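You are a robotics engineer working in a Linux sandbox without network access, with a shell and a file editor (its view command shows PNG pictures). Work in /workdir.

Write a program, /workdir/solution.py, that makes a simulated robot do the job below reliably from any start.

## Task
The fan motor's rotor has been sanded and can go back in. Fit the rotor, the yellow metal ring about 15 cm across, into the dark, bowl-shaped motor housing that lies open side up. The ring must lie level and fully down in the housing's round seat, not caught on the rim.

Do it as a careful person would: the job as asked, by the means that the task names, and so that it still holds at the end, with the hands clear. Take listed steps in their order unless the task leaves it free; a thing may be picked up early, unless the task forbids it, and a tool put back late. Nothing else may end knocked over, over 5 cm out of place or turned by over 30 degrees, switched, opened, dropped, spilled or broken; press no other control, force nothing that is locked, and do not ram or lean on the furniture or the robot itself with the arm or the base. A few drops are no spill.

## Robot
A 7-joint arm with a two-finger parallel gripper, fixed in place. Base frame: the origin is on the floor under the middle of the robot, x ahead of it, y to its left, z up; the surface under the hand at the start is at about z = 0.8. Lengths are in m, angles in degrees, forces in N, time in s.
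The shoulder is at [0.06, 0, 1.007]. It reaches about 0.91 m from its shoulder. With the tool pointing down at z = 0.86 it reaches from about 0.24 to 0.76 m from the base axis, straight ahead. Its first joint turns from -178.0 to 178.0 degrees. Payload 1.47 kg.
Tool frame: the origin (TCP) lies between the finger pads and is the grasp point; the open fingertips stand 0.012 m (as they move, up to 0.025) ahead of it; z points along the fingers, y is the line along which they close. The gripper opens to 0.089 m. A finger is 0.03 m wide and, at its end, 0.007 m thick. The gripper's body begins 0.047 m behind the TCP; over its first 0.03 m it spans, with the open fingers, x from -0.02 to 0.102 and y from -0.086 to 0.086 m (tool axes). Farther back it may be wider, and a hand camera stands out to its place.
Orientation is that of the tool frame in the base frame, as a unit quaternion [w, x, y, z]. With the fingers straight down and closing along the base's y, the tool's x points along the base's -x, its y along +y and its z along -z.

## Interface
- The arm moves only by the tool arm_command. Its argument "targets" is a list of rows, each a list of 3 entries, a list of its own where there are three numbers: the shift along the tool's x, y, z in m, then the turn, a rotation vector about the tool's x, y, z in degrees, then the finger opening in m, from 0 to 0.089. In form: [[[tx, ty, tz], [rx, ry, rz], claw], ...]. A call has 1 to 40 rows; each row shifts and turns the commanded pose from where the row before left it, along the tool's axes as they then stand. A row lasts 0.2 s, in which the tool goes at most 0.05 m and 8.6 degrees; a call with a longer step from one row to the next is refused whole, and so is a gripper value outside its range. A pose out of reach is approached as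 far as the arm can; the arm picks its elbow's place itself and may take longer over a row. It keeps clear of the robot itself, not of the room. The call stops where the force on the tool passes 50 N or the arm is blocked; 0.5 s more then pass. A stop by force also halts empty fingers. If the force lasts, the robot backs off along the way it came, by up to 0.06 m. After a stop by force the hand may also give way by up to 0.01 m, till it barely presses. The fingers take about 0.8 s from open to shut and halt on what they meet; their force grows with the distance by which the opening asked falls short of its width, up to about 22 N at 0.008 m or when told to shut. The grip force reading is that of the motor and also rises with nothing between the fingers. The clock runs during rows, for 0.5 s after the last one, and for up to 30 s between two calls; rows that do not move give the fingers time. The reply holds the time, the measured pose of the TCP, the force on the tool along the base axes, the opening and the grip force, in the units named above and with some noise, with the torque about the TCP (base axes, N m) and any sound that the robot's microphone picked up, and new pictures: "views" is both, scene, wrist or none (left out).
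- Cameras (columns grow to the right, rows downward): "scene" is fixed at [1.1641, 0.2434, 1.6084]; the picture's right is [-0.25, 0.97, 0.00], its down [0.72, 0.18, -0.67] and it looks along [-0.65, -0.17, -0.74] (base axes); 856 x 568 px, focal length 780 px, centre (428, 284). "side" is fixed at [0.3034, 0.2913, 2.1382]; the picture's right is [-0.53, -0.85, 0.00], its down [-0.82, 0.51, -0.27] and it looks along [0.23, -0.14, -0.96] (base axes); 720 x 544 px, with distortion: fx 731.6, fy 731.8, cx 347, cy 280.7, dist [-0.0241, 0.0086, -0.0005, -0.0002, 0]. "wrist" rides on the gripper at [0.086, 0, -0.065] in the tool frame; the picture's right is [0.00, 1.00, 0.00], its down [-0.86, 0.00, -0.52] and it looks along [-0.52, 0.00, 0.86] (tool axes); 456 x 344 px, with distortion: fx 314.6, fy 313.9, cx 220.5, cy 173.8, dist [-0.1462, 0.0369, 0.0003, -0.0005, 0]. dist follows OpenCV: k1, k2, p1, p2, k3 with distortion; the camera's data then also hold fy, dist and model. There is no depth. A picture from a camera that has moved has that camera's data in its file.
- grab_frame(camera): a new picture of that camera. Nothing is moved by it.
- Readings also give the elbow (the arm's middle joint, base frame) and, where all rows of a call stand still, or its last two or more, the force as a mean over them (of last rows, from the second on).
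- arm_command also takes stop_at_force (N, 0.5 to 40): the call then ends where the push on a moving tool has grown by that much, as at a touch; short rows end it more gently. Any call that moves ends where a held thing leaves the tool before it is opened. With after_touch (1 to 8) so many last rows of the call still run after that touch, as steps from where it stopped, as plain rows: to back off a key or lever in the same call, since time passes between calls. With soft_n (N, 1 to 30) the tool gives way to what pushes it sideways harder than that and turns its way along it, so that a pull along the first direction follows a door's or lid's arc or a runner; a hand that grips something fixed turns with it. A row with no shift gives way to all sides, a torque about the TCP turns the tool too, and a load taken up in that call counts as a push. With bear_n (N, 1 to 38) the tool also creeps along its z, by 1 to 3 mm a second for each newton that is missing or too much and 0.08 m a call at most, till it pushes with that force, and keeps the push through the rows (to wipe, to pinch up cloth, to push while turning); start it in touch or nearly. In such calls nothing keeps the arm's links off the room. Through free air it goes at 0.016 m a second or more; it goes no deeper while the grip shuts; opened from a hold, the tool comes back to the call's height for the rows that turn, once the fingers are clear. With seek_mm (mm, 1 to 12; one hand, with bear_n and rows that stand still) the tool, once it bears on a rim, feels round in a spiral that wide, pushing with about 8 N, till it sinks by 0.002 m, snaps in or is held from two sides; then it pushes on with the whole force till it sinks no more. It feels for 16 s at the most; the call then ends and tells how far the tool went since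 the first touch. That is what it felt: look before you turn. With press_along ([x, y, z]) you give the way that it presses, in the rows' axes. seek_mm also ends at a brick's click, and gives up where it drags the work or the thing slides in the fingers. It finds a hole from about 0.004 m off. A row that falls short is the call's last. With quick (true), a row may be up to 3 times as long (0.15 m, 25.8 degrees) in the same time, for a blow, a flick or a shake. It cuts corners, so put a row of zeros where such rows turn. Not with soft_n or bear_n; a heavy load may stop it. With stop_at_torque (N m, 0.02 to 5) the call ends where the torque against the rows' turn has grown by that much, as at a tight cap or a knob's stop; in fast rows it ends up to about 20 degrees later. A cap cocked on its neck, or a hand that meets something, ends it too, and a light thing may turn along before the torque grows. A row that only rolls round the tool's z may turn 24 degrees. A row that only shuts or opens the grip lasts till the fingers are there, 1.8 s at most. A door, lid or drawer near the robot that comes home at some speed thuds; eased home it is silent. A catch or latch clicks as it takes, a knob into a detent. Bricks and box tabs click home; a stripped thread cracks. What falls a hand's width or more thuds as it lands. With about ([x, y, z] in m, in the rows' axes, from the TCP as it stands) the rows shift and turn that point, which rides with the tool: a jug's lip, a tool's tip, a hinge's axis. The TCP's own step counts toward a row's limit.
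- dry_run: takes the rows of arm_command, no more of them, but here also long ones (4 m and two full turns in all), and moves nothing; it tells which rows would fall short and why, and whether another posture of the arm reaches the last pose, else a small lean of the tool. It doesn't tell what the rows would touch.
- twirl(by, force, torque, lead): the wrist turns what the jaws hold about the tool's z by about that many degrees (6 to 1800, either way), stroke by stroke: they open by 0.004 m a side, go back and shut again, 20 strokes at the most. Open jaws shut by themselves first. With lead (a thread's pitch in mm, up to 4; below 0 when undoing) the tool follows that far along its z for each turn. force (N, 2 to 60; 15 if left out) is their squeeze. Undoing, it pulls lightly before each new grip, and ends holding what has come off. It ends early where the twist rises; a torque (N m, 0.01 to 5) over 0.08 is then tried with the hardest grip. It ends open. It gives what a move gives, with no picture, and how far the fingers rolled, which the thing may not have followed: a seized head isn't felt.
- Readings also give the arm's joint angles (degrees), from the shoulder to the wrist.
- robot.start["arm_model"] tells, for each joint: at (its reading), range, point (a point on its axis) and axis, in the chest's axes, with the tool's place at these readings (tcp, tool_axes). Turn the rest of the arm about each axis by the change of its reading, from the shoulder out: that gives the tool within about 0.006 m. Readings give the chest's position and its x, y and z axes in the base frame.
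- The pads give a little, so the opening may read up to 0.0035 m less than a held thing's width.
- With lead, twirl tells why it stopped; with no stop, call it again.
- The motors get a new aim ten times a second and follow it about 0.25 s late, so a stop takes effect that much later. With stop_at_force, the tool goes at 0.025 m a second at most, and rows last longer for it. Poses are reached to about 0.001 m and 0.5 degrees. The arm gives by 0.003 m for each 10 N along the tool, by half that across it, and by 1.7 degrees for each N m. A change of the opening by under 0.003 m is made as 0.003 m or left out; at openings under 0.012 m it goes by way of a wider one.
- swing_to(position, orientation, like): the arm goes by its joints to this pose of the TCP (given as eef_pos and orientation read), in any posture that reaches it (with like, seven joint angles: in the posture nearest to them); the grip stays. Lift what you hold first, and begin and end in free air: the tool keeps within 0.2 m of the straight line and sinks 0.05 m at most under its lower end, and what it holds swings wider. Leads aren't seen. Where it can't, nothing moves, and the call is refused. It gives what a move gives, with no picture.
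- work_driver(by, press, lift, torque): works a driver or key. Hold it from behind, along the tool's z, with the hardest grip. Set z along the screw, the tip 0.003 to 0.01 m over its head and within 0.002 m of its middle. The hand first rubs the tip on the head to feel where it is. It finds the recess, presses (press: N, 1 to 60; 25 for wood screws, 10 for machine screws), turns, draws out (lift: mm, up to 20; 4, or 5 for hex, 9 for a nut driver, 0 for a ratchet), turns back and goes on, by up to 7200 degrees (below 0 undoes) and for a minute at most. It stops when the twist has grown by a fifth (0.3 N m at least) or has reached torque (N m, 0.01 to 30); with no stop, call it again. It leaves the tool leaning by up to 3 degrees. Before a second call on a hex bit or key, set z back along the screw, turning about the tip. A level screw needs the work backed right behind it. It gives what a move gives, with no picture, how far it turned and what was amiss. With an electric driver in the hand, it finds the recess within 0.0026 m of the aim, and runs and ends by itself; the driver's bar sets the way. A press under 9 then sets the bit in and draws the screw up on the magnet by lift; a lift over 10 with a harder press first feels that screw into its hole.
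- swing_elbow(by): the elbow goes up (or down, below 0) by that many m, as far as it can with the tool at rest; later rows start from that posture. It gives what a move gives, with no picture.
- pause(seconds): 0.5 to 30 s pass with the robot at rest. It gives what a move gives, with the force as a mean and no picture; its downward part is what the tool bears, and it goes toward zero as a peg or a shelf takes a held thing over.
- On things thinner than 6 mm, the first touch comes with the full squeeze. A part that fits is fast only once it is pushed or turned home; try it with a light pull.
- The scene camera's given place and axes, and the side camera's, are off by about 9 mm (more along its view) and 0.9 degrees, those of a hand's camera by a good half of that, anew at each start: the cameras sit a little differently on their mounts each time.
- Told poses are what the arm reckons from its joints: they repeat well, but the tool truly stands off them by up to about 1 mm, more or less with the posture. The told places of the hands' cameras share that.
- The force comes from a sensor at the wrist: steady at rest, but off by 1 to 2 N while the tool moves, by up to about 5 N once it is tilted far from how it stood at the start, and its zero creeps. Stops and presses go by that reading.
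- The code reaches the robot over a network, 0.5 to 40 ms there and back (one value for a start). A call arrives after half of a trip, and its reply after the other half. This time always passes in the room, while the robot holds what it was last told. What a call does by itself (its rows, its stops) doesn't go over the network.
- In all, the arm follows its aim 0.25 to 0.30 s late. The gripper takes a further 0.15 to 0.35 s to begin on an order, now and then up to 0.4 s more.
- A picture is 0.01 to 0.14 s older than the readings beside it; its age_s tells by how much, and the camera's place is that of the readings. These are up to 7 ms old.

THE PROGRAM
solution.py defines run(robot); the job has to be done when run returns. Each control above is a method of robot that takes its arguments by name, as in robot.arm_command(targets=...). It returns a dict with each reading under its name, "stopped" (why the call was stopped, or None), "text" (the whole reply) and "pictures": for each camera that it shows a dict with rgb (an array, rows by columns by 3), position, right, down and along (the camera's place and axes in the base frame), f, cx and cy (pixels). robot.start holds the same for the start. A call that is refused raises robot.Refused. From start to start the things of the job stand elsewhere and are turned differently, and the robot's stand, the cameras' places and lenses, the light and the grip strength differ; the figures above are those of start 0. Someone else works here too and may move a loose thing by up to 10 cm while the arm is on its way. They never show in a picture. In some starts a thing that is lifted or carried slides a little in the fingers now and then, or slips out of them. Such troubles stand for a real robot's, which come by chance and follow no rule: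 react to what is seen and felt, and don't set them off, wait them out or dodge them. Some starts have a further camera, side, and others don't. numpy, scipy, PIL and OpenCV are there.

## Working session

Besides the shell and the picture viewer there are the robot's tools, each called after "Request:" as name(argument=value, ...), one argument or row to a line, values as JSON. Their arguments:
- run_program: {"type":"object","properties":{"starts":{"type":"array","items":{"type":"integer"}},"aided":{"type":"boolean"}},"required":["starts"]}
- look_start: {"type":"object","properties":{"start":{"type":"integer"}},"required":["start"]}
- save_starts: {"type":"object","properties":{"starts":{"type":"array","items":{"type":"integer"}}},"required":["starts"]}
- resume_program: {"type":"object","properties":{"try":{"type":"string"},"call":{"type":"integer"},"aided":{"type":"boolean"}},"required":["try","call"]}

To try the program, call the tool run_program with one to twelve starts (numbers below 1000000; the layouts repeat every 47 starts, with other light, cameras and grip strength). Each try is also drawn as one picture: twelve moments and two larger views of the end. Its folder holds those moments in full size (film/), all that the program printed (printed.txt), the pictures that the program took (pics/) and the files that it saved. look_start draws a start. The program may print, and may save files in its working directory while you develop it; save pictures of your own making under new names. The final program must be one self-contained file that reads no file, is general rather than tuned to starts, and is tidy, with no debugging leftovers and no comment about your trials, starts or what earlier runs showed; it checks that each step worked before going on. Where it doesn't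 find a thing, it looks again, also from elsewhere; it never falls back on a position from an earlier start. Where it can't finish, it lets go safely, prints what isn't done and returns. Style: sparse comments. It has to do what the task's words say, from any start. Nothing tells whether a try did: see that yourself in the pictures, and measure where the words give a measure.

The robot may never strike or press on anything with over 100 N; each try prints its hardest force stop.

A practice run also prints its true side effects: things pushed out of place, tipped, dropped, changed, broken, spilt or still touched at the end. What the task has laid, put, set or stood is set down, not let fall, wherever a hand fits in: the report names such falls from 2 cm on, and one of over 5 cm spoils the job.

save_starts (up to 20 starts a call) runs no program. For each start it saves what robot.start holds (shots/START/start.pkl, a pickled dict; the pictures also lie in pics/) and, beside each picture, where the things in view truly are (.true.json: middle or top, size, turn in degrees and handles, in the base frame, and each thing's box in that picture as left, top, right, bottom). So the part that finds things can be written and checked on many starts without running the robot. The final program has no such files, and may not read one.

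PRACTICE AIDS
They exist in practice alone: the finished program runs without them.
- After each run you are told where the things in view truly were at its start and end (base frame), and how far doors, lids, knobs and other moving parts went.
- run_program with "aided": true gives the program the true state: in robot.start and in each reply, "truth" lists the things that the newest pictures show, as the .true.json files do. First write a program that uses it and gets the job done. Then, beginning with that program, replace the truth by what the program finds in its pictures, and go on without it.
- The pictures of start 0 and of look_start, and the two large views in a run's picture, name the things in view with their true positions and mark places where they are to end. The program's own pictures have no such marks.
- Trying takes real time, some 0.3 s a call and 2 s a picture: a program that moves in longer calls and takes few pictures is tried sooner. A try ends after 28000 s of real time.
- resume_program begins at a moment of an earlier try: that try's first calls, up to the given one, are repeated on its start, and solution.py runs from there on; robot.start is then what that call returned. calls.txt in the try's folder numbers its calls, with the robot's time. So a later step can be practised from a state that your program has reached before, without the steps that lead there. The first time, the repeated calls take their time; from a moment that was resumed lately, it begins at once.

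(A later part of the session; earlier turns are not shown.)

```bash
cd /workdir && cat parts/e_arm.py parts/f_job.py parts/x_collect.py
```

```text
class Arm:
    """Moves the tool along smooth paths that keep clear of the known obstacles."""

    def __init__(self, robot):
        self.robot, self.state = robot, robot.start
        self.body = Body(robot.start)
        self.claw = OPEN
        self.held = None
        self.obstacles = {}

    def pose(self):
        w, x, y, z = self.state["orientation"]
        return np.array(self.state["eef_pos"], float), Rotation.from_quat([x, y, z, w]).as_matrix()

    def stance(self, position, axes):
        return stance_of(position, axes, self.body.shoulder)

    def outward(self, point):
        return unit((point - self.body.shoulder) * [1, 1, 0])

    def width(self):
        return self.state["gripper_width"]

    def fingers(self):
        position, axes = self.pose()
        y = self.width() / 2 + 0.005
        local = np.array([[x, side * y, z] for x in (-0.008, 0.008) for side in (-1, 1)
                          for z in (-0.035, -0.02, -0.005, 0.01, 0.02)])
        return np.c_[position + local @ axes.T, np.full(len(local), 0.012)]

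    def room(self, stances, extra=None, ignore=None):
        """Gap to the nearest obstacle, and reach to spare, at each stance."""
        if extra is None:
            extra = self.held.balls() if self.held else Body.SPREAD[:4 * (self.claw > AJAR)]
        centres, radii, spare = self.body.balls(stances, extra)
        gap = np.ones(len(centres))
        for name, cylinders in self.obstacles.items():
            for place, radius, low, high in cylinders if name != ignore else ():
                aside = apart(centres, place) - radius
                above = np.maximum(centres[..., 2] - high, low - centres[..., 2])
                distance = np.where(np.minimum(aside, above) > 0, np.hypot(aside, above), np.maximum(aside, above))
                gap = np.minimum(gap, (distance - radii).min(axis=1))
        return gap, spare

    def reachable(self, position, axes, pivot):
        """The pose, leant outward about the pivot as far as the arm's reach calls for."""
        axis = np.cross(self.outward(position), UP)
        for angle in np.radians(np.arange(0, 45, 0.25)):
            lean = turn(angle * axis)
            pose = pivot + lean @ (position - pivot), lean @ axes
            if self.body.solve(pose[0][None], pose[1][None])[3][0] >= 0:
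                return pose
        raise Setback("a place is out of reach")

    def follow(self, positions, frames, **options):
        position, axes = self.pose()
        rows = []
        for point, frame in zip(positions, frames):
            spin = Rotation.from_matrix(axes.T @ frame).as_rotvec(degrees=True)
            rows.append([((point - position) @ axes).tolist(), spin.tolist(), self.claw])
            position, axes = point, frame
        self.state = self.robot.arm_command(targets=rows, **options)
        if self.held and self.width() < 0.006:
            raise Setback("the ring slipped out of the fingers")
        if self.state["stopped"] and not options:
            raise Setback("a move was " + self.state["stopped"])
        return bool(self.state["stopped"])

    def line(self, position, axes=None, speed=0.04, touch=None):
        """Straight move; with touch it ends at that force and tells whether it did."""
        start, frame = self.pose()
        spin = np.zeros(3) if axes is None else Rotation.from_matrix(axes @ frame.T).as_rotvec()
        seconds = max(np.linalg.norm(position - start), 0.15 * np.linalg.norm(spin)) / speed
        shares = np.linspace(0, 1, int(np.clip(5 * seconds + 1, 2, 40)) + 1)[1:, None]
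        shares, options = (shares, {"stop_at_force": touch}) if touch else (ease(shares), {})
        return self.follow(start + shares * (position - start), turn(shares * spin) @ frame, **options)

    def rise(self, height, speed=0.04):
        """Straight up, drawing in as far as the arm's reach calls for."""
        position, axes = self.pose()
        places = position + height * UP - np.arange(0, 0.25, 0.001)[:, None] * self.outward(position)
        spare = self.body.solve(places, np.tile(axes, (len(places), 1, 1)))[3]
        self.line(places[np.argmax(spare >= 0)], speed=speed)

    def plan(self, goal, ignore=None):
        """Stances from here to the goal, bowed in azimuth and distance to stay clear."""
        start = self.stance(*self.pose())
        shares = np.linspace(0, 1, 41)[:, None]
        direct, waves = start + shares * (goal - start), np.sin(np.pi * shares * [1, 2, 3])
        end_gaps, end_spare = self.room(direct[[0, -1]], ignore=ignore)

        def judge(bows):
            paths = np.tile(direct, (len(bows), 1, 1))
            paths[..., :2] += waves @ bows
            gap, spare = (a.reshape(len(bows), -1) for a in self.room(paths.reshape(-1, 6), ignore=ignore))
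            steps = np.diff(paths, axis=1)
            length = np.hypot(steps[..., 0] * paths[:, 1:, 1], np.hypot(steps[..., 1], steps[..., 2])).sum(axis=1)
            short = np.maximum(min(end_spare.min(), 0) - spare, min(0.27, start[1], goal[1]) - paths[..., 1])
            short = np.maximum(short, 0).max(axis=1)
            tight = np.maximum(0.05 - gap, 0) ** 2
            cost = length + 2000 * tight.mean(axis=1) + 1000 * tight.max(axis=1) + 200 * short
            return paths, cost, gap.min(axis=1), short

        random = np.random.default_rng(0)
        best, spread = np.zeros((1, 3, 2)), np.array([[0.25, 0.2], [0.15, 0.06], [0.08, 0.05]])
        paths, _, gap, short = judge(best)
        if gap[0] >= min(0.05, end_gaps.min()) - 0.002 and short[0] < 0.002:
            return paths[0]
        for _ in range(8):
            bows = np.concatenate([best, best[0] + spread * random.normal(size=(100, 3, 2))])
            best, spread = bows[[np.argmin(judge(bows)[1])]], spread * 0.65
        paths, _, gap, short = judge(best)
        if gap[0] < min(0.012, end_gaps.min() - 0.003) or short[0] > 0.003:
            raise Setback("there is no clear way")
        return paths[0]

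    def travel(self, goal, speed=0.14, leg=1.0, check=None, ignore=None):
        """Goes to a stance in legs of at most that length, with a check after each."""
        path = self.plan(goal, ignore)
        positions, frames = pose_of(path, self.body.shoulder)
        spins = Rotation.from_matrix(frames[1:] @ frames[:-1].transpose(0, 2, 1)).magnitude()
        steps = np.maximum(np.linalg.norm(np.diff(positions, axis=0), axis=1), 0.32 * spins)
        marks = np.r_[0, np.cumsum(steps + 1e-9)]
        legs = int(np.ceil(marks[-1] / leg))
        length = marks[-1] / legs
        shares = ease(np.linspace(0, 1, int(5 * length / speed) + 4)[1:])
        for done in range(legs):
            stances = np.stack([np.interp((done + shares) * length, marks, column) for column in path.T], axis=1)
            self.follow(*self.blend(*pose_of(stances, self.body.shoulder), done * length, marks, positions, shares))
            if check:
                check()

    def blend(self, positions, frames, mark, marks, planned, shares):
        """Spreads the tool's present miss of the planned path over the next leg."""
        miss = self.pose()[0] - [np.interp(mark, marks, column) for column in planned.T]
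        return positions + (1 - shares)[:, None] * miss, frames

    def swing(self, stance):
        """Goes by the joints to a stance, with the elbow straight up."""
        position, axes = pose_of(stance, self.body.shoulder)
        x, y, z, w = Rotation.from_matrix(axes[0]).as_quat().tolist()
        self.state = self.robot.swing_to(position=position[0].tolist(), orientation=[w, x, y, z],
                                         like=self.body.solve(position, axes)[0][0].tolist())

    def grip(self, opening):
        self.claw = float(opening)
        self.state = self.robot.arm_command(targets=[[[0, 0, 0], [0, 0, 0], self.claw]])

    def feel(self):
        """Steady force and torque on the tool."""
        self.state = self.robot.pause(seconds=0.5)
        return np.array(self.state["ft_force"]), np.array(self.state["ft_torque"])


def ease(shares):
    return shares * shares * (3 - 2 * shares)


class Job:
    CAMERA = np.array([0.086, 0.0, -0.065])
    GAZE = unit(np.array([-0.43, 0.0, 0.9]))

    def __init__(self, robot):
        self.robot, self.arm = robot, Arm(robot)
        self.mount = np.zeros(6)
        self.housing = self.ring_hint = None

    def picture(self, camera="wrist"):
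        view = View(self.robot.grab_frame(camera=camera)["pictures"][camera])
        if camera == "wrist":
            view.mount = self.mount
        return view

    def set_post(self, place, doubt):
        top = BENCH + POST_H
        self.arm.obstacles["post"] = [(place, POST_R + doubt, 0, top), (place, POST_HEAD_R + doubt, top - 0.05, top),
                                      (place, POST_FOOT_R + doubt, 0, BENCH + 0.012)]

    def set_housing(self, top):
        self.housing = top
        self.arm.obstacles["housing"] = [(top, HOUSING_R + 0.002, 0, top[2])]

    def look_at(self, target, distance=0.26, twist=70, lean=(0, 0), lowest=BENCH + 0.21):
        """Takes a wrist picture of the target from a clear stance, near the wished twist and lean."""
        arm = self.arm
        wish = np.array([twist, *lean])
        options = np.array([(t, side, out) for t in range(-140, 141, 10) for side in range(-20, 21, 10)
                            for out in range(-50, 21, 5)])
        azimuth = arm.stance(target, arm.pose()[1])[0]
        frames = pose_of(np.c_[np.full(len(options), azimuth), np.zeros((len(options), 2)), np.radians(options)],
                         arm.body.shoulder)[1]
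        rays, offsets = frames @ self.GAZE, frames @ self.CAMERA
        distances = np.maximum(distance, (lowest + offsets[:, 2] - target[2]) / -rays[:, 2])
        stances = np.array([arm.stance(*pose) for pose in zip(target - distances[:, None] * rays - offsets, frames)])
        gap, spare = arm.room(stances, Body.SPREAD)
        cost = np.abs(options - wish) @ [0.3, 1, 1] + 300 * (distances - distance) + 2000 * np.maximum(0.05 - gap, 0)
        cost[(gap < 0.02) | (spare < 0.005) | (stances[:, 1] < 0.25) | (np.abs(stances[:, 3]) > 2.6)] = np.inf
        if np.isinf(cost.min()):
            raise Setback("there is no clear place to look from")
        arm.travel(stances[np.argmin(cost)])
        if arm.claw != OPEN:
            arm.grip(OPEN)
        else:
            arm.feel()
        return self.picture()

def tr(r,name='rotor ring'):
    for t in r.get('truth') or []:
        if t['name']==name: return t
def run(robot):
    import sys,pickle
    sys.stdout=open('out.txt','w',buffering=1)
    j=Job(robot); a=j.arm; L=[]
    def pic(camera='wrist'):
        r=robot.grab_frame(camera=camera); L.append(dict(pic=r['pictures'][camera],pose=a.pose(),fingers=a.fingers(),ring=tr(r),seat=tr(r,'rotor seat of the housing'),post=P)); pickle.dump(L,open('log.pkl','wb'))
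        t=tr(r); print('pic',len(L)-1,t and (t['centre'],t['tilt']),a.state['eef_pos'],a.state['ft_force'],a.state['ft_torque'],a.width(),np.round(a.state['joint angles']).astype(int).tolist(),a.state['time'])
    j.picture=pic
    T=tr(robot.start); C=np.array(T['centre']); H=np.array(tr(robot.start,'rotor seat of the housing')['top'])+SEAT_DEPTH*UP
    P=H+turn(UP*np.radians(T['yaw']-90))@[0,-0.313,-0.055]
    j.set_post(P,0.003); j.set_housing(H)
    s=a.stance(*a.pose()); s[1:3]=min(s[1],0.4),1.21
    a.line(pose_of(s,a.body.shoulder)[0][0],speed=0.1)
    a.swing(np.array([a.stance(H,a.pose()[1])[0],0.38,1.21,1.2,0,0]))
    j.look_at(H,0.25,130,(0,0)); j.look_at(H,0.25,40,(10,-20)); j.look_at(H,0.25,-50,(0,0)); j.look_at(H,0.25,-130,(-10,-10))
    j.look_at(P+0.08*UP,0.35,-70,(0,-20))
    j.look_at(C,0.26,lowest=0.95)
    e=turn(UP*np.radians(35))@-a.outward(C)
    R=np.array([np.cross(e,-UP),e,-UP]).T
    tip=C+0.068*e-0.012*UP
    p,R=a.reachable(tip+TIP*UP,R,tip); print('lean',tilt(-R[:,2]),a.room(a.stance(p,R),np.zeros((0,4))))
    a.grip(AJAR); a.travel(a.stance(*a.reachable(p+0.045*UP,R,tip+0.045*UP))); a.feel(); pic()
    a.line(p+0.006*UP,R,speed=0.012,touch=4); a.line(p-0.005*UP,R,speed=0.005,touch=3); a.grip(0); pic(); pic('side')
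    a.held=Ring(C).into(*a.pose())
    try:
        a.rise(0.028,0.015); a.feel(); pic()
        e=-a.outward(H); R=np.array([np.cross(e,-UP),e,-UP]).T
        a.travel(a.stance((H+0.28*e)*[1,1,0]+0.856*UP,R),speed=0.09,leg=0.35); a.feel(); pic()
        a.rise(0.04,0.02)
        tip=H+0.068*e+0.012*UP
        a.line(*a.reachable(tip+TIP*UP,R,tip),speed=0.06); a.feel(); pic()
        for ang,dz in ((0,0.008),(3,0.004),(8,0.002)):
            Q=turn(np.radians(ang)*np.cross(e,UP))@R
            err=(np.array(tr(a.state)['centre'])-a.held.out_of(*a.pose()).centre)
            p=(H-Q@a.held.centre-err)*[1,1,0]+(H[2]+dz+TIP)*UP
            print(a.line(p,Q,speed=0.01,touch=4)); a.line(p,Q,speed=0.01); a.feel(); pic()
        print(a.line(p-0.008*UP,speed=0.004,touch=3)); a.feel(); pic()
        a.held=None; a.grip(a.width()-0.0025); a.feel(); pic(); a.grip(0.028); a.feel(); pic()
        a.rise(0.05); j.look_at(H); pic('scene')
    except Setback as e:
        print(e); a.held=None; a.grip(AJAR); a.rise(0.05); pic(); j.look_at(np.array(L[-1]['ring']['centre']),lowest=0.95)
```

```bash
cd /workdir && cat t_b3.py lib0.py mont.py lst.py t_coarse.py; cat runs/007_start0/out.txt; ls runs/007_start0 runs/007_start0/pics
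```

```text
exec(open('t_fit.py').read().split("if __name__")[0])
for L in Ls:
    H=np.array(L[0]['seat']['top'])+0.027*UP; V=[View(l['pic']) for l in L]
    t=time.time(); m,n=calibrate(V[:4]); print(np.round(m*1e3,1),n,time.time()-t); m,n=calibrate(V[:7]); print(np.round(m*1e3,1),n)
    for k,(v,l) in enumerate(zip(V,L)):
        v.mount=m
        if k in (8,19,4,1,3): continue
        t=time.time(); top,sc=search_hub(v,H+[0.004,0.003,0],0.016); o=f'{k} hub {np.round((top-H)[:2]*1e3,1)} {sc:.2f} '
        C=np.array(l['ring']['centre'])
        if k>=5:
            if l['pose'][0][2]>0.95: r,sup=measure_ring(v,C+[0.03,0.02,0])
            else: r,sup=fit_ring([v],Ring(C))
            o+=f"ring {np.round((r.centre-C)*1e3,1)} tilt {tilt(r.normal):.1f}/{l['ring']['tilt']} sup {sup:.2f}"
        print(o,round(time.time()-t,1))
import numpy as np, cv2, pickle
from scipy.spatial.transform import Rotation as Rot

def pose(r):
    w,x,y,z=r['orientation']
    return np.array(r['eef_pos'],float),Rot.from_quat([x,y,z,w]).as_matrix()
def quat(R):
    x,y,z,w=Rot.from_matrix(R).as_quat(); return [w,x,y,z]
def down(yaw,lean=0,roll=0):
    "tool x heading = yaw"
    c,s=np.cos(np.radians(yaw)),np.sin(np.radians(yaw))
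    R=np.array([[c,s,0],[s,-c,0],[0,0,-1.]])
    return R@Rot.from_euler('y',lean,degrees=True).as_matrix()@Rot.from_euler('x',roll,degrees=True).as_matrix()
class Arm:
    def __init__(s,robot):
        s.robot=robot; s.r=robot.start; s.claw=0.089; s.log=[]
    def rows(s,p1,R1,step=0.04,turn=8):
        p,R=pose(s.r); p1=np.array(p1,float)
        if R1 is None: R1=R
        rv=Rot.from_matrix(R.T@R1).as_rotvec()
        n=int(max(1,np.ceil(np.linalg.norm(p1-p)/step),np.ceil(np.degrees(np.linalg.norm(rv))/turn)))
        out=[]
        for i in range(n):
            Ri=R@Rot.from_rotvec(rv*i/n).as_matrix()
            out.append([list(Ri.T@(p1-p)/n),list(np.degrees(rv)/n),s.claw])
        return out
    def go(s,p1,R1=None,step=0.04,tag='',**k):
        s.r=s.robot.arm_command(targets=s.rows(p1,R1,step),**k); s.show(tag); return s.r
    def grip(s,w,tag='grip',n=1,**k):
        s.claw=w; s.r=s.robot.arm_command(targets=[[[0,0,0],[0,0,0],w]]*n,**k); s.show(tag)
    def pause(s,t=0.5,tag='pause'):
        s.r=s.robot.pause(seconds=t); s.show(tag)
    def swing(s,p,R,like=None):
        k={} if like is None else {'like':list(map(float,like))}
        s.r=s.robot.swing_to(position=list(map(float,p)),orientation=quat(R),**k); s.show('swing')
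    def show(s,tag):
        r=s.r; print(tag,r['time'],r['eef_pos'],'F',r['ft_force'],'T',r['ft_torque'],'w',r['gripper_width'],r['finger_force'],np.round(r['joint angles']).astype(int).tolist(),r['stopped'])
    def snap(s,cam='wrist',tag=''):
        r=s.robot.grab_frame(camera=cam)
        s.log.append(dict(tag=tag,cam=cam,pic=r['pictures'][cam],r={k:v for k,v in s.r.items() if k!='pictures'},truth=r.get('truth')))
        pickle.dump(s.log,open('log.pkl','wb'))
        return r
class Kin:
    def __init__(s,start):
        m=start['arm_model']; o=np.array(start['chest position'])
        s.at=np.array(m['at']); s.range=np.array(m['range']); s.pt=np.array(m['point'])+o
        s.ax=np.array(m['axis']); s.ax/=np.linalg.norm(s.ax,axis=1)[:,None]
        s.tcp=np.array(m['tcp'])+o; s.R=pose(start)[1]
    def fk(s,q):
        Rs=Rot.from_rotvec(s.ax*np.radians(q-s.at)[:,None]).as_matrix()
        R=np.eye(3); t=np.zeros(3); P=[];A=[]
        for i in range(7):
            P.append(R@s.pt[i]+t); A.append(R@s.ax[i])
            t=t+R@(s.pt[i]-Rs[i]@s.pt[i]); R=R@Rs[i]
        return R@s.tcp+t,R@s.R,np.array(P),np.array(A)
    def ik(s,p,R,j3=0):
        d=np.array(p)-s.pt[0]; az=np.degrees(np.arctan2(d[1],d[0]))
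        yaw=np.degrees(np.arctan2(R[1,0],R[0,0]))
        q=np.array([az,25,j3,80,0,75,(az-yaw+180)%360-180.])
        for it in range(60):
            t,Q,P,A=s.fk(q)
            e=np.r_[p-t,Rot.from_matrix(R@Q.T).as_rotvec()*0.3]
            if np.linalg.norm(e)<1e-4: return q
            J=np.vstack([np.cross(A,t-P).T,A.T*0.3]); J[:,2]=0
            dq=np.degrees(J.T@np.linalg.solve(J@J.T+1e-5*np.eye(6),e))
            q=q+dq*min(1,15/np.abs(dq).max())
        return None
def tr(r,name='rotor ring'):
    for t in r.get('truth') or []:
        if t['name']==name: return {k:t[k] for k in ('centre','tilt','foot_top_z','yaw')}
def smooth(a,p1,R1=None,v=0.08,w=20,tag='',**k):
    p,R=pose(a.r); p1=np.array(p1,float)
    if R1 is None: R1=R
    rv=Rot.from_matrix(R.T@R1).as_rotvec()
    n=int(np.clip(np.ceil(7.5*max(np.linalg.norm(p1-p)/v,np.degrees(np.linalg.norm(rv))/w)),6,40))
    u=np.linspace(0,1,n+1); u=u*u*(3-2*u)
    rows=[[list((R@Rot.from_rotvec(rv*u[i]).as_matrix()).T@(p1-p)*(u[i+1]-u[i])),list(np.degrees(rv)*(u[i+1]-u[i])),a.claw] for i in range(n)]
    a.r=a.robot.arm_command(targets=rows,**k); a.show(tag)
import cv2,sys,numpy as np
def mont(files,out,w=480,cols=4,labels=None):
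    ims=[]
    h=int(w*0.72)
    for i,f in enumerate(files):
        im=cv2.imread(f) if isinstance(f,str) else f
        if im is None: im=np.zeros((h,w,3),np.uint8)
        s=min(w/im.shape[1],h/im.shape[0]); im=cv2.resize(im,None,fx=s,fy=s,interpolation=cv2.INTER_AREA if s<1 else cv2.INTER_CUBIC)
        c=np.zeros((h,w,3),np.uint8); c[:im.shape[0],:im.shape[1]]=im[:h,:w]
        cv2.putText(c,str(labels[i]) if labels else (f[-28:] if isinstance(f,str) else str(i)),(3,14),0,0.5,(0,255,0),1)
        ims.append(c)
    while len(ims)%cols: ims.append(np.zeros((h,w,3),np.uint8))
    cv2.imwrite(out,np.vstack([np.hstack(ims[i:i+cols]) for i in range(0,len(ims),cols)]))
import pickle,json,glob,os,numpy as np
al={}
for s in sorted(int(x) for x in os.listdir('shots')):
    d=pickle.load(open(f'shots/{s}/start.pkl','rb'))
    T={}
    for f in glob.glob(f'shots/{s}/pics/*.true.json'):
        for t in json.load(open(f))['things']: T[t['name']]=t; al.setdefault(t['name'],(s,t))
    g=lambda n:(T[n].get('centre') or T[n].get('top')) if n in T else None
    print(s,'eef',np.round(d['eef_pos'],2),np.round(d['orientation'],1),len(d['pictures']),'ring',g('rotor ring'),T['rotor ring']['yaw'],'seat',g('rotor seat of the housing'),'pipe',g('steel pipe stand'),np.round(d['joint angles']).astype(int))
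for n,(s,t) in al.items():
    t=dict(t);t.pop('box',None);print(s,t)
import pickle,json,glob,os,time,sys
exec(open('parts/a_head.py').read()+open('parts/b_view.py').read())
res=[]
for s in sorted(int(x) for x in os.listdir('shots')):
    d=pickle.load(open(f'shots/{s}/start.pkl','rb'))
    T={t['name']:t for t in json.load(open(f'shots/{s}/pics/000_scene.true.json'))['things']}
    C=np.array(T['rotor ring']['centre']); H=np.array(T['rotor seat of the housing']['top'])
    P=H+turn(UP*np.radians(T['rotor ring']['yaw']-90))@[0,-0.313,0]
    for c in ('scene','side'):
        if c not in d['pictures']: continue
        v=View(d['pictures'][c]); t=time.time()
        o=[search_ring(v,0.814),search_housing(v),search_post([v])]
        row=[x for (p,sc),t_ in zip(o,(C,H,P)) for x in (apart(p,t_)*1e3,sc)]
        res.append(row)
        if c=='scene' and (max(row[::2])>40 or min(row[1::2])<0.6): print(s,c,np.round(row,2))
print(time.time()-t); print(np.round(np.percentile(res,[0,10,50,90,100],axis=0),2))
pic 0 ([0.787, -0.049, 0.815], 0) [0.5739, 0.3168, 1.0159] [-0.1, 0.0, 0.1] [0.0, -0.02, 0.0] 0.0888 [32, 26, 0, 74, 0, 80, 128] 11.0
pic 1 ([0.787, -0.049, 0.815], 0) [0.5669, 0.2808, 1.0098] [0.4, 0.2, 0.1] [-0.01, 0.08, 0.04] 0.0888 [16, 6, 10, 109, 16, 47, 23] 16.9
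pic 2 ([0.787, -0.049, 0.815], 0) [0.5784, 0.3596, 1.0156] [0.2, 0.0, -0.1] [0.01, 0.03, 0.0] 0.0888 [23, 35, 19, 62, -10, 84, -43] 22.9
pic 3 ([0.787, -0.049, 0.815], 0) [0.5141, 0.3531, 1.0102] [0.2, 0.1, -0.1] [-0.02, 0.03, 0.0] 0.0888 [15, 14, 30, 96, -21, 65, -111] 28.5
pic 4 ([0.787, -0.049, 0.815], 0) [0.4655, 0.0803, 1.1084] [0.3, 0.0, 0.0] [-0.01, 0.04, 0.01] 0.0888 [-1, -29, 11, 127, 3, 61, -104] 32.9
pic 5 ([0.787, -0.049, 0.815], 0) [0.7641, -0.072, 0.9839] [0.3, -0.1, 0.1] [0.0, 0.04, 0.01] 0.0888 [-5, 44, -2, 54, 2, 73, 67] 44.0
lean 0.0 (array([0.03043739]), array([0.04288697]))
pic 6 ([0.787, -0.049, 0.815], 0) [0.7289, -0.0847, 0.8727] [0.2, 0.1, 0.2] [-0.01, 0.03, 0.0] 0.0296 [-9, 47, 3, 63, -2, 70, 53] 48.6
pic 7 ([0.787, -0.05, 0.815], 0) [0.7292, -0.0844, 0.829] [1.4, 0.0, 1.3] [0.01, 0.05, 0.06] 0.0148 [-9, 49, 2, 68, -2, 63, 52] 56.3
pic 8 ([0.787, -0.05, 0.815], 0) [0.7292, -0.0844, 0.829] [1.4, 0.0, 1.3] [0.01, 0.05, 0.06] 0.0148 [-9, 49, 2, 68, -2, 63, 52] 56.3
pic 9 ([0.786, -0.05, 0.84], 2) [0.7281, -0.0846, 0.8558] [0.3, 0.2, -5.7] [-0.24, 0.38, 0.0] 0.0148 [-9, 48, 2, 65, -2, 67, 52] 59.9
pic 10 ([0.398, 0.222, 0.839], 2) [0.3418, 0.1844, 0.8547] [0.4, -0.1, -5.9] [-0.21, 0.38, 0.0] 0.0148 [10, -17, 25, 153, 10, 42, 83] 72.7
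pic 11 ([0.576, 0.338, 0.875], 2) [0.5193, 0.3006, 0.8914] [0.4, 0.0, -5.9] [-0.22, 0.38, 0.0] 0.0152 [11, 21, 25, 105, -10, 57, 97] 80.7
False
pic 12 ([0.575, 0.338, 0.873], 2) [0.5191, 0.3012, 0.8886] [0.2, -0.1, -5.7] [-0.2, 0.36, 0.0] 0.0152 [11, 21, 25, 105, -11, 56, 97] 83.7
False
pic 13 ([0.576, 0.338, 0.864], 5) [0.5207, 0.3013, 0.8842] [0.1, -0.1, -5.7] [-0.2, 0.33, 0.0] 0.0152 [12, 24, 24, 101, -11, 61, 97] 87.2
False
pic 14 ([0.576, 0.338, 0.856], 10) [0.5217, 0.3018, 0.8814] [0.4, -0.1, -6.0] [-0.19, 0.37, -0.01] 0.0152 [14, 28, 24, 94, -11, 68, 98] 91.2
True
pic 15 ([0.576, 0.338, 0.853], 10) [0.5221, 0.3024, 0.8781] [0.3, -0.3, -5.1] [-0.22, 0.37, 0.0] 0.0152 [14, 29, 24, 94, -12, 68, 98] 94.7
pic 16 ([0.577, 0.339, 0.853], 10) [0.5227, 0.3027, 0.8788] [0.9, 0.4, -3.7] [-0.04, 0.08, -0.01] 0.0152 [14, 28, 24, 95, -12, 67, 97] 97.0
pic 17 ([0.575, 0.338, 0.84], 0) [0.5228, 0.3026, 0.8778] [-0.1, 0.2, 0.2] [-0.02, -0.03, 0.0] 0.0279 [14, 29, 23, 94, -12, 68, 97] 99.2
pic 18 ([0.575, 0.338, 0.84], 0) [0.5969, 0.3209, 1.0244] [0.3, 0.1, 0.2] [-0.01, 0.04, 0.0] 0.0888 [16, 34, 25, 63, -14, 86, 75] 105.1
pic 19 ([0.575, 0.338, 0.84], 0) [0.5969, 0.3209, 1.0244] [0.3, 0.1, 0.2] [-0.01, 0.04, 0.0] 0.0888 [16, 34, 25, 63, -14, 86, 75] 105.1
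runs/007_start0:
calls.txt
film
film.png
log.pkl
out.txt
pics
printed.txt
solution.py

runs/007_start0/pics:
000_scene.json
000_scene.png
000_side.json
000_side.png
000_wrist.json
000_wrist.png
006_wrist.json
006_wrist.png
010_wrist.json
010_wrist.png
014_wrist.json
014_wrist.png
018_wrist.json
018_wrist.png
022_wrist.json
022_wrist.png
028_wrist.json
028_wrist.png
032_wrist.json
032_wrist.png
037_wrist.json
037_wrist.png
038_side.json
038_side.png
042_wrist.json
042_wrist.png
049_wrist.json
049_wrist.png
054_wrist.json
054_wrist.png
058_wrist.json
058_wrist.png
063_wrist.json
063_wrist.png
068_wrist.json
068_wrist.png
071_wrist.json
071_wrist.png
075_wrist.json
075_wrist.png
078_wrist.json
078_wrist.png
083_wrist.json
083_wrist.png
084_scene.json
084_scene.png
```

View /workdir/start0/pics/000_scene.png

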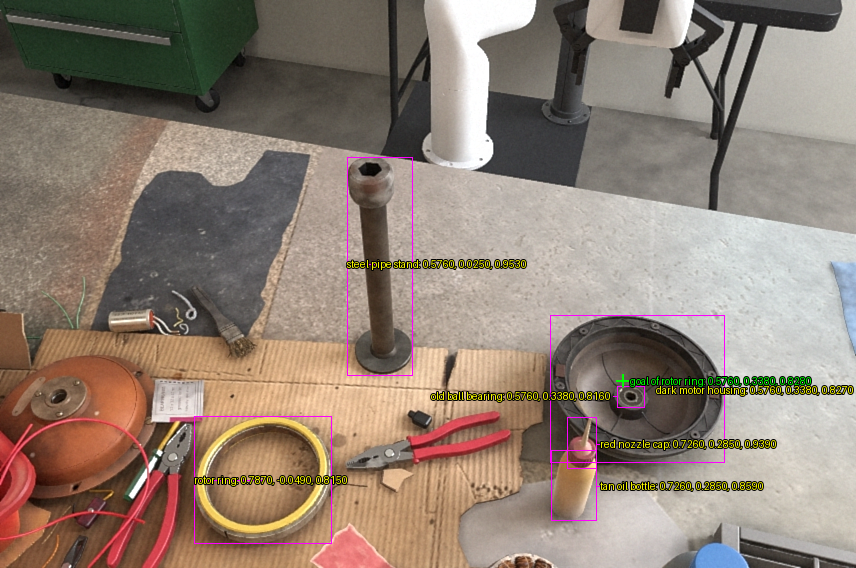

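View /workdir/runs/007_start0/film.png

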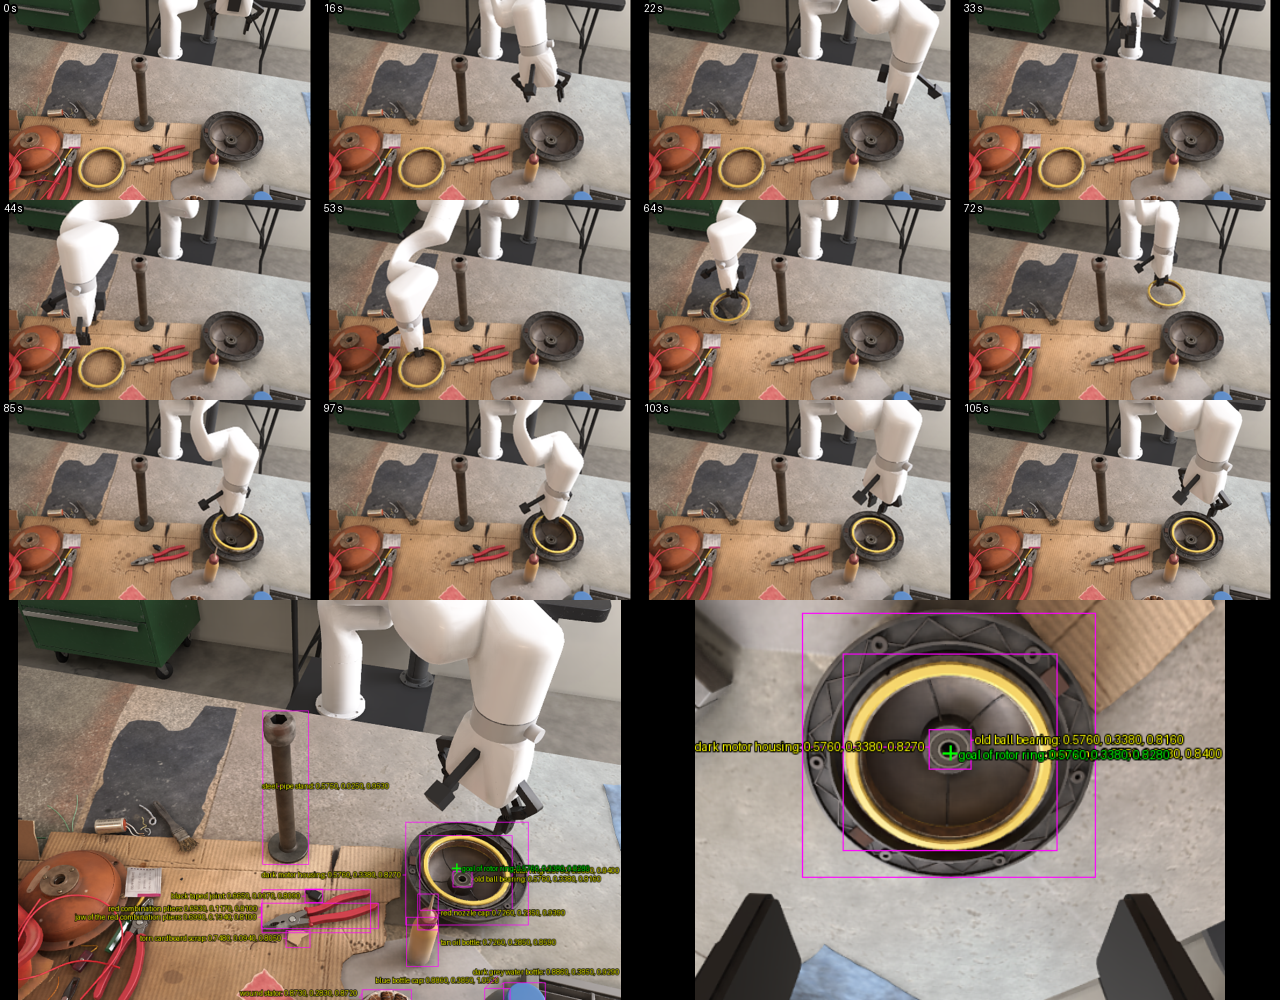

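Request:
save_starts(
  starts=[36,37,38,39,40,41,42,43,44,45,46,47,48,49,73,120,1000,5001,77777,400123],
)

```text
shots/36: start.pkl, pics/000_scene.true.json, pics/000_wrist.true.json, pics/000_side.true.json
shots/37: start.pkl, pics/000_scene.true.json, pics/000_wrist.true.json, pics/000_side.true.json
shots/38: start.pkl, pics/000_scene.true.json, pics/000_wrist.true.json, pics/000_side.true.json
shots/39: start.pkl, pics/000_scene.true.json, pics/000_wrist.true.json, pics/000_side.true.json
shots/40: start.pkl, pics/000_scene.true.json, pics/000_wrist.true.json, pics/000_side.true.json
shots/41: start.pkl, pics/000_scene.true.json, pics/000_wrist.true.json, pics/000_side.true.json
shots/42: start.pkl, pics/000_scene.true.json, pics/000_wrist.true.json, pics/000_side.true.json
shots/43: start.pkl, pics/000_scene.true.json, pics/000_wrist.true.json, pics/000_side.true.json
shots/44: start.pkl, pics/000_scene.true.json, pics/000_wrist.true.json, pics/000_side.true.json
shots/45: start.pkl, pics/000_scene.true.json, pics/000_wrist.true.json, pics/000_side.true.json
shots/46: start.pkl, pics/000_scene.true.json, pics/000_wrist.true.json, pics/000_side.true.json
shots/47: start.pkl, pics/000_scene.true.json, pics/000_wrist.true.json, pics/000_side.true.json
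shots/48: start.pkl, pics/000_scene.true.json, pics/000_wrist.true.json, pics/000_side.true.json
shots/49: start.pkl, pics/000_scene.true.json, pics/000_wrist.true.json, pics/000_side.true.json
shots/73: start.pkl, pics/000_scene.true.json, pics/000_wrist.true.json, pics/000_side.true.json
shots/120: start.pkl, pics/000_scene.true.json, pics/000_wrist.true.json, pics/000_side.true.json
shots/1000: start.pkl, pics/000_scene.true.json, pics/000_wrist.true.json, pics/000_side.true.json
shots/5001: start.pkl, pics/000_scene.true.json, pics/000_wrist.true.json, pics/000_side.true.json
shots/77777: start.pkl, pics/000_scene.true.json, pics/000_wrist.true.json, pics/000_side.true.json
shots/400123: start.pkl, pics/000_scene.true.json, pics/000_wrist.true.json, pics/000_side.true.json
```

```bash
cd /workdir && python3 lst.py | grep eef | awk '{print}' | sed -e 's/eef.*\] \([0-9]\) ring/\1 ring/' | cut -c1-120; cat t_fit.py
```

```text
0 3 ring [0.787, -0.049, 0.815] 90.0 seat [0.576, 0.338, 0.828] pipe [0.576, 0.025, 0.953] [  41  -11   -2  102    0   9
1 3 ring [0.051, -0.787, 0.815] 0.0 seat [0.438, -0.576, 0.828] pipe [0.125, -0.576, 0.953] [-70  -3  -2  92   0  90 108
2 3 ring [0.001, -0.787, 0.815] 0.0 seat [0.388, -0.576, 0.828] pipe None [-35 -23   1 115   0  88 146]
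3 3 ring [0.787, -0.049, 0.815] 90.0 seat [0.576, 0.338, 0.828] pipe [0.576, 0.025, 0.953] [-84 -56  32 118  28 111 126]
4 3 ring [0.051, -0.787, 0.815] 0.0 seat [0.438, -0.576, 0.828] pipe [0.125, -0.576, 0.953] [-52 -28   0 122   0  86 127
5 3 ring [0.001, -0.787, 0.815] 0.0 seat [0.388, -0.576, 0.828] pipe [0.075, -0.576, 0.953] [-122   -2    0  105    0   
6 3 ring [0.787, -0.049, 0.815] 90.0 seat [0.576, 0.338, 0.828] pipe [0.576, 0.025, 0.953] [-45 -14  25 105   6  88 159]
7 3 ring [0.051, -0.787, 0.815] 0.0 seat [0.438, -0.576, 0.828] pipe [0.125, -0.576, 0.953] [-59 -21   0 117   0  84 121
8 3 ring [0.001, -0.787, 0.815] 0.0 seat [0.388, -0.576, 0.828] pipe [0.075, -0.576, 0.953] [-91   0  -2  90   0  90  87
9 3 ring [0.787, -0.049, 0.815] 90.0 seat [0.576, 0.338, 0.828] pipe [0.576, 0.025, 0.953] [  43  -17   -3  109   -1   8
10 3 ring [0.051, -0.787, 0.815] 0.0 seat [0.438, -0.576, 0.828] pipe [0.125, -0.576, 0.953] [-78 -23   0 115   0  88 10
11 3 ring [0.001, -0.787, 0.815] 0.0 seat [0.388, -0.576, 0.828] pipe None [-18  -6 -23  95  -2  91 139]
12 3 ring [0.787, -0.049, 0.815] 90.0 seat [0.576, 0.338, 0.828] pipe [0.576, 0.025, 0.953] [  47    2    0  100    0   
13 3 ring [0.051, -0.787, 0.815] 0.0 seat [0.438, -0.576, 0.828] pipe [0.125, -0.576, 0.953] [-94   6  -2  97   0  77  8
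14 3 ring [0.001, -0.787, 0.815] 0.0 seat [0.388, -0.576, 0.828] pipe [0.075, -0.576, 0.953] [-104  -13    0  112    0  
15 3 ring [0.787, -0.049, 0.815] 90.0 seat [0.576, 0.338, 0.828] pipe [0.576, 0.025, 0.953] [-43 -15  22 110   6  84 158
16 3 ring [0.051, -0.787, 0.815] 0.0 seat [0.438, -0.576, 0.828] pipe [0.125, -0.576, 0.953] [-87 -16   0 112   0  85  9
17 3 ring [0.001, -0.787, 0.815] 0.0 seat [0.388, -0.576, 0.828] pipe [0.075, -0.576, 0.953] [-53 -29   0 127   0  81 12
18 3 ring [0.787, -0.049, 0.815] 90.0 seat [0.576, 0.338, 0.828] pipe [0.576, 0.025, 0.953] [  72  -49  -46  127  -32   
19 3 ring [0.051, -0.787, 0.815] 0.0 seat [0.438, -0.576, 0.828] pipe [0.125, -0.576, 0.953] [-109    7   -2   91    0  
20 3 ring [0.001, -0.787, 0.815] 0.0 seat [0.388, -0.576, 0.828] pipe [0.075, -0.576, 0.953] [-123   10    0   79    0  
21 3 ring [0.787, -0.049, 0.815] 90.0 seat [0.576, 0.338, 0.828] pipe [0.576, 0.025, 0.953] [  77  -44  -59  112  -37   
22 3 ring [0.051, -0.787, 0.815] 0.0 seat [0.438, -0.576, 0.828] pipe [0.125, -0.576, 0.953] [-65  -1  -4  91   0  90 11
23 3 ring [0.001, -0.787, 0.815] 0.0 seat [0.388, -0.576, 0.828] pipe [0.075, -0.576, 0.953] [-55  -1   0 101   0  80 12
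24 3 ring [0.787, -0.049, 0.815] 90.0 seat [0.576, 0.338, 0.828] pipe [0.576, 0.025, 0.953] [  46    2    1   99    0   
25 3 ring [0.051, -0.787, 0.815] 0.0 seat [0.438, -0.576, 0.828] pipe [0.125, -0.576, 0.953] [-22 -11 -22 103  -4  88 13
26 3 ring [0.201, -0.787, 0.815] 0.0 seat [0.588, -0.576, 0.828] pipe [0.275, -0.576, 0.953] [-36 -16  -5 104  -2  92 13
27 3 ring [0.787, -0.049, 0.815] 90.0 seat [0.576, 0.338, 0.828] pipe [0.576, 0.025, 0.953] [  91  -49  -56   97  -42  1
28 3 ring [0.051, -0.787, 0.815] 0.0 seat [0.438, -0.576, 0.828] pipe [0.125, -0.576, 0.953] [-67  -5  -4  98   0  87 11
29 3 ring [0.001, -0.787, 0.815] 0.0 seat [0.388, -0.576, 0.828] pipe [0.075, -0.576, 0.953] [-110  -15    0  115    0  
30 3 ring [0.787, -0.049, 0.815] 90.0 seat [0.576, 0.338, 0.828] pipe [0.576, 0.025, 0.953] [-38 -14   8 118   2  76 149
31 3 ring [0.051, -0.787, 0.815] 0.0 seat [0.438, -0.576, 0.828] pipe [0.125, -0.576, 0.953] [-48 -31  -1 126   0  85 13
32 3 ring [0.001, -0.787, 0.815] 0.0 seat [0.388, -0.576, 0.828] pipe [0.075, -0.576, 0.953] [-77 -21   0 125   0  76 10
33 3 ring [0.787, -0.049, 0.815] 90.0 seat [0.576, 0.338, 0.828] pipe [0.576, 0.025, 0.953] [-91 -56  46 112  39 109 134
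34 3 ring [0.051, -0.787, 0.815] 0.0 seat [0.438, -0.576, 0.828] pipe [0.125, -0.576, 0.953] [-53 -23  -1 123  -1  80 12
35 3 ring [0.001, -0.787, 0.815] 0.0 seat [0.388, -0.576, 0.828] pipe [0.075, -0.576, 0.953] [-114   -1    0   98    0  
36 3 ring [0.051, -0.787, 0.815] 0.0 seat [0.438, -0.576, 0.828] pipe [0.125, -0.576, 0.953] [-55 -10  -2 101   0  90 12
37 3 ring [0.001, -0.787, 0.815] 0.0 seat [0.388, -0.576, 0.828] pipe [0.075, -0.576, 0.953] [-116    2   -1   90    0  
38 3 ring [0.051, -0.787, 0.815] 0.0 seat [0.438, -0.576, 0.828] pipe [0.125, -0.576, 0.953] [-117   -7    0  106    0  
39 3 ring [0.001, -0.787, 0.815] 0.0 seat [0.388, -0.576, 0.828] pipe [0.075, -0.576, 0.953] [-54 -23  -2 110  -1  93 12
40 3 ring [0.001, -0.787, 0.815] 0.0 seat [0.388, -0.576, 0.828] pipe [0.075, -0.576, 0.953] [-74 -11  -1 103   0  88 10
41 3 ring [0.001, -0.787, 0.815] 0.0 seat [0.388, -0.576, 0.828] pipe [0.075, -0.576, 0.953] [-60  -2  -4 100   0  81 11
42 3 ring [0.001, -0.787, 0.815] 0.0 seat [0.388, -0.576, 0.828] pipe [0.075, -0.576, 0.953] [-53   4  -1  87   0  89 12
43 3 ring [0.001, -0.787, 0.815] 0.0 seat [0.388, -0.576, 0.828] pipe [0.075, -0.576, 0.953] [-57 -29  -2 123  -1  86 12
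44 3 ring [0.001, -0.787, 0.815] 0.0 seat [0.388, -0.576, 0.828] pipe None [-37   1  -3 102   0  77 140]
45 3 ring [0.001, -0.787, 0.815] 0.0 seat [0.388, -0.576, 0.828] pipe [0.075, -0.576, 0.953] [-108    1    0   93    0  
46 3 ring [0.001, -0.787, 0.815] 0.0 seat [0.388, -0.576, 0.828] pipe [0.075, -0.576, 0.953] [-61 -18   0 113   0  85 12
47 3 ring [0.787, -0.049, 0.815] 90.0 seat [0.576, 0.338, 0.828] pipe [0.576, 0.025, 0.953] [  41  -12   -3  109   -1   
48 3 ring [0.051, -0.787, 0.815] 0.0 seat [0.438, -0.576, 0.828] pipe [0.125, -0.576, 0.953] [-106    2   -1   96    0  
49 3 ring [0.001, -0.787, 0.815] 0.0 seat [0.388, -0.576, 0.828] pipe [0.075, -0.576, 0.953] [-82 -13  -1 118   0  75  9
73 3 ring [0.201, -0.787, 0.815] 0.0 seat [0.588, -0.576, 0.828] pipe [0.275, -0.576, 0.953] [-37 -12  -3 113  -1  80 14
120 3 ring [0.201, -0.787, 0.815] 0.0 seat [0.588, -0.576, 0.828] pipe [0.275, -0.576, 0.953] [-73 -22   0 125   0  77 1
1000 3 ring [0.051, -0.787, 0.815] 0.0 seat [0.438, -0.576, 0.828] pipe [0.125, -0.576, 0.953] [-58 -11   0 102   0  89 
5001 3 ring [0.051, -0.787, 0.815] 0.0 seat [0.438, -0.576, 0.828] pipe [0.125, -0.576, 0.953] [-95  -1   0  92   0  90 
77777 3 ring [0.001, -0.787, 0.815] 0.0 seat [0.388, -0.576, 0.828] pipe [0.075, -0.576, 0.953] [-58 -24  -1 117   0  88
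400123 3 ring [0.787, -0.049, 0.815] 90.0 seat [0.576, 0.338, 0.828] pipe [0.576, 0.025, 0.953] [  84  -52  -44  111  -3
import pickle,time,sys
exec(''.join(open(f'parts/{n}.py').read() for n in ('a_head','b_view','c_fit')))
np.set_printoptions(suppress=True,linewidth=200)
Ls=[pickle.load(open(f'runs/007_start{s}/log.pkl','rb')) for s in (0,1,2)]
if __name__=='__main__':
 for L in Ls:
    H=np.array(L[0]['seat']['top'])+0.027*UP
    S=[(View(l['pic']),l['fingers']) for l in L[:4]]
    t=time.time(); g,sc=search_housing(S[0][0],H[:2],0.12)
    top,sup=fit_housing(S,g,True); m=S[0][0].mount
    print('coarse',np.round((g-H)*1e3,1),round(sc,2),'fit',np.round((top-H)*1e3,2),round(sup,2),np.round(m*1e3,1),round(time.time()-t,1))
    tr=[trace_rim(v,top,0.0025,h,120) for v,h in S]; keep=HOUSING_R,LIP_R,FLANGE_H
    def f(x):
        global HOUSING_R,LIP_R,FLANGE_H
        HOUSING_R,LIP_R,FLANGE_H=x[9:12]; o=[]
        for (v,_),(a,n,g) in zip(S,tr):
            v.mount=x[3:9]; c=rim_curves(v,x[:3],120); c[1,:,2]+=x[12]; o.append(dot(v.project(c)-a,n)[g])
        return np.r_[soften(np.concatenate(o),0.6),(x[2]-0.855)*1e4]
    r=least_squares(f,np.r_[top,m,keep,0],x_scale=0.01); print('  free',np.round((r.x[:3]-H)*1e3,2),np.round(r.x[3:]*1e3,2),np.median(np.abs(r.fun)).round(2))
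    HOUSING_R,LIP_R,FLANGE_H=keep; m=r.x[3:9]
    C=np.array(L[5]['ring']['centre']); V=[View(l['pic']) for l in L[5:7]]
    for v in V: v.mount=m
    tr2=[trace_band(v,Ring(C),0.01,180) for v in V]; keep=BAND_IN,BAND_OUT,CORE_HALF
    def f(x):
        global BAND_IN,BAND_OUT,CORE_HALF
        BAND_IN,BAND_OUT,CORE_HALF=x[3:]
        return soften(np.concatenate([dot(v.project(band_edges(v,Ring(x[:3]),180))-a,n)[:,g].ravel() for v,(a,n,g) in zip(V,tr2)]),.7)
    r=least_squares(f,np.r_[C,keep],x_scale=0.01); print('  ring',np.round((r.x[:3]-C)*1e3,2),np.round(r.x[3:]*1e3,2),np.median(np.abs(r.fun)).round(2),[t[2].mean().round(2) for t in tr2])
    BAND_IN,BAND_OUT,CORE_HALF=keep
    v=View(L[4]['pic']); v.mount=m; p,sc=search_post([v],L[4]['post'][:2]+0.0305,0.12,0.002); print('  post',np.round((p-L[4]['post'])*1e3),sc)
```

```bash
cd /workdir && python3 - <<'E'
import json,glob
T={}
for s in (0,3,6,9,12,15,18):
  for f in glob.glob(f'shots/{s}/pics/*.true.json'):
    for t in json.load(open(f))['things']: T[t['name']]=t
for n,t in T.items(): print(n,t.get('centre') or t.get('top'),t.get('size'),t.get('yaw'),t.get('foot_top_z'))
E
cat runs/007_start1/out.txt | cut -c1-200 | tail -14; cat runs/007_start2/out.txt | cut -c1-200 | tail -8; cat runs/007_start0/calls.txt | sed -n 40,56p | cut -c1-150
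```

```text
rotor ring [0.787, -0.049, 0.815] [0.15, 0.15, 0.024] 90.0 [0.803, 0.827]
rotor seat of the housing [0.576, 0.338, 0.828] [0.153, 0.153] 90.0 None
steel pipe stand [0.576, 0.025, 0.953] [0.074, 0.073, 0.3] 90.0 [0.803, 1.103]
dark motor housing [0.576, 0.338, 0.827] [0.2, 0.196, 0.055] 90.0 [0.8, 0.855]
old ball bearing [0.576, 0.338, 0.816] [0.032, 0.03, 0.01] 90.0 [0.811, 0.821]
red nozzle cap [0.726, 0.285, 0.939] [0.026, 0.026, 0.07] 90.0 [0.904, 0.974]
tan oil bottle [0.726, 0.285, 0.859] [0.037, 0.037, 0.118] 90.0 [0.8, 0.918]
old dusting brush [0.58, -0.205, 0.806] [0.15, 0.03, 0.009] 52.0 [0.799, 0.814]
knotted cable stub [0.568, -0.265, 0.804] [0.055, 0.044, 0.01] 90.0 [0.799, 0.809]
tangled white offcut [0.605, -0.246, 0.801] [0.017, 0.017, 0.002] 90.0 [0.8, 0.802]
yellow wire offcut [0.59, -0.262, 0.801] [0.022, 0.032, 0.003] 90.0 [0.8, 0.802]
capacitor lead [0.617, -0.265, 0.805] None None None
old silver capacitor [0.619, -0.31, 0.813] [0.027, 0.026, 0.052] 21.0 [0.796, 0.83]
torn foil wrapper [0.716, -0.191, 0.813] None None None
black taped joint [0.665, 0.097, 0.809] [0.031, 0.017, 0.012] 75.0 [0.803, 0.815]
small hub screw [0.756, -0.287, 0.863] [0.008, 0.007, 0.011] 90.0 [0.858, 0.868]
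slotted blade screw [0.695, -0.334, 0.817] [0.01, 0.01, 0.007] 90.0 [0.813, 0.82]
white wire curl [0.681, 0.104, 0.804] [0.026, 0.021, 0.003] 90.0 [0.803, 0.806]
blue rag [0.34, 0.71, 0.801] None None None
red combination pliers [0.693, 0.117, 0.81] [0.198, 0.036, 0.014] -58.0 [0.803, 0.817]
thin green wire [0.599, -0.403, 0.801] None None None
jaw of the red combination pliers [0.699, 0.134, 0.81] None None None
torn cardboard scrap [0.748, 0.094, 0.805] [0.034, 0.029, 0.003] 90.0 [0.803, 0.806]
pic 10 ([0.322, -0.398, 0.834], 6) [0.2847, -0.342, 0.8566] [-0.3, 0.5, -6.2] [0.25, 0.18, 0.0] 0.0159 [-84, -2, 27, 139, 2, 43, 89] 71.3
pic 11 ([0.438, -0.575, 0.87], 6) [0.4008, -0.519, 0.892] [-0.5, 0.9, -5.9] [0.26, 0.15, 0.02] 0.0159 [-75, 35, 25, 83, -16, 65, 99] 79.3
False
pic 12 ([0.438, -0.576, 0.867], 4) [0.4006, -0.5197, 0.8878] [-1.2, 3.0, -5.0] [0.15, 0.13, 0.08] 0.0156 [-75, 36, 24, 83, -16, 64, 99] 82.5
False
pic 13 ([0.437, -0.577, 0.865], 3) [0.4012, -0.5213, 0.8835] [0.3, -0.2, -2.1] [-0.29, -0.1, 0.03] 0.0147 [-74, 39, 24, 79, -16, 69, 99] 86.1
True
pic 14 ([0.438, -0.578, 0.866], 3) [0.4029, -0.5233, 0.8848] [-3.4, 3.0, 0.4] [-0.41, -0.31, -0.19] 0.0156 [-71, 44, 23, 69, -16, 77, 98] 90.3
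True
pic 15 ([0.439, -0.577, 0.861], 0) [0.4035, -0.5221, 0.8766] [-1.5, 0.1, -0.6] [-0.43, -0.21, -0.18] 0.0165 [-71, 44, 22, 71, -15, 76, 98] 94.8
pic 16 ([0.439, -0.577, 0.862], 0) [0.404, -0.5217, 0.8774] [-0.6, 1.1, -2.9] [-0.18, -0.01, -0.03] 0.0165 [-71, 43, 22, 72, -15, 75, 99] 97.7
pic 17 ([0.437, -0.574, 0.812], 0) [0.4037, -0.5218, 0.8763] [-0.3, 0.8, -0.4] [-0.09, -0.04, 0.0] 0.0279 [-71, 44, 22, 71, -15, 76, 98] 99.9
pic 18 ([0.437, -0.574, 0.812], 0) [0.4117, -0.5812, 1.0247] [-0.4, 0.2, -0.3] [-0.02, -0.06, 0.0] 0.0888 [-68, 46, 21, 44, -15, 87, 84] 105.6
pic 19 ([0.437, -0.574, 0.812], 0) [0.4117, -0.5812, 1.0247] [-0.4, 0.2, -0.3] [-0.02, -0.06, 0.0] 0.0888 [-68, 46, 21, 44, -15, 87, 84] 105.6
lean 3.7499999999999996 (array([0.01519253]), array([0.00075559]))
pic 6 ([0.001, -0.787, 0.815], 0) [-0.0333, -0.7272, 0.8728] [-0.3, -0.1, 0.1] [0.01, -0.05, 0.01] 0.03 [-96, 64, -3, 34, 3, 77, 51] 47.9
pic 7 ([0.001, -0.785, 0.815], 0) [-0.0333, -0.7256, 0.8297] [-0.3, -2.3, 0.5] [0.32, 0.14, -0.06] 0.0151 [-96, 68, -4, 35, 3, 74, 52] 55.2
pic 8 ([0.001, -0.785, 0.815], 0) [-0.0333, -0.7256, 0.8297] [-0.3, -2.3, 0.5] [0.32, 0.14, -0.06] 0.0151 [-96, 68, -4, 35, 3, 74, 52] 55.2
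pic 9 ([0.002, -0.781, 0.844], 1) [-0.0333, -0.7214, 0.8574] [-0.1, 0.0, -5.9] [0.35, 0.19, 0.0] 0.0149 [-96, 63, -4, 38, 3, 75, 51] 59.6
the ring slipped out of the fingers
pic 10 ([0.159, -0.38, 0.812], 0) [0.1785, -0.3332, 0.9063] [0.0, 0.0, -0.3] [0.01, -0.01, 0.01] 0.03 [-78, -18, 7, 146, 3, 52, 84] 74.8
pic 11 ([0.159, -0.38, 0.812], 0) [0.1376, -0.3942, 0.9808] [0.1, -0.2, -0.1] [0.03, 0.01, 0.01] 0.0888 [-79, -13, 0, 129, 0, 65, 67] 79.0
40 79.7 s arm_command
41 80.7 s pause
42 80.7 s grab_frame
43 81.7 s arm_command
44 82.7 s arm_command
45 83.7 s pause
46 83.7 s grab_frame
47 85.3 s arm_command
48 86.2 s arm_command
49 87.2 s pause
50 87.2 s grab_frame
51 89.2 s arm_command
52 90.2 s arm_command
53 91.2 s pause
54 91.2 s grab_frame
55 93.7 s arm_command
56 94.7 s pause
```

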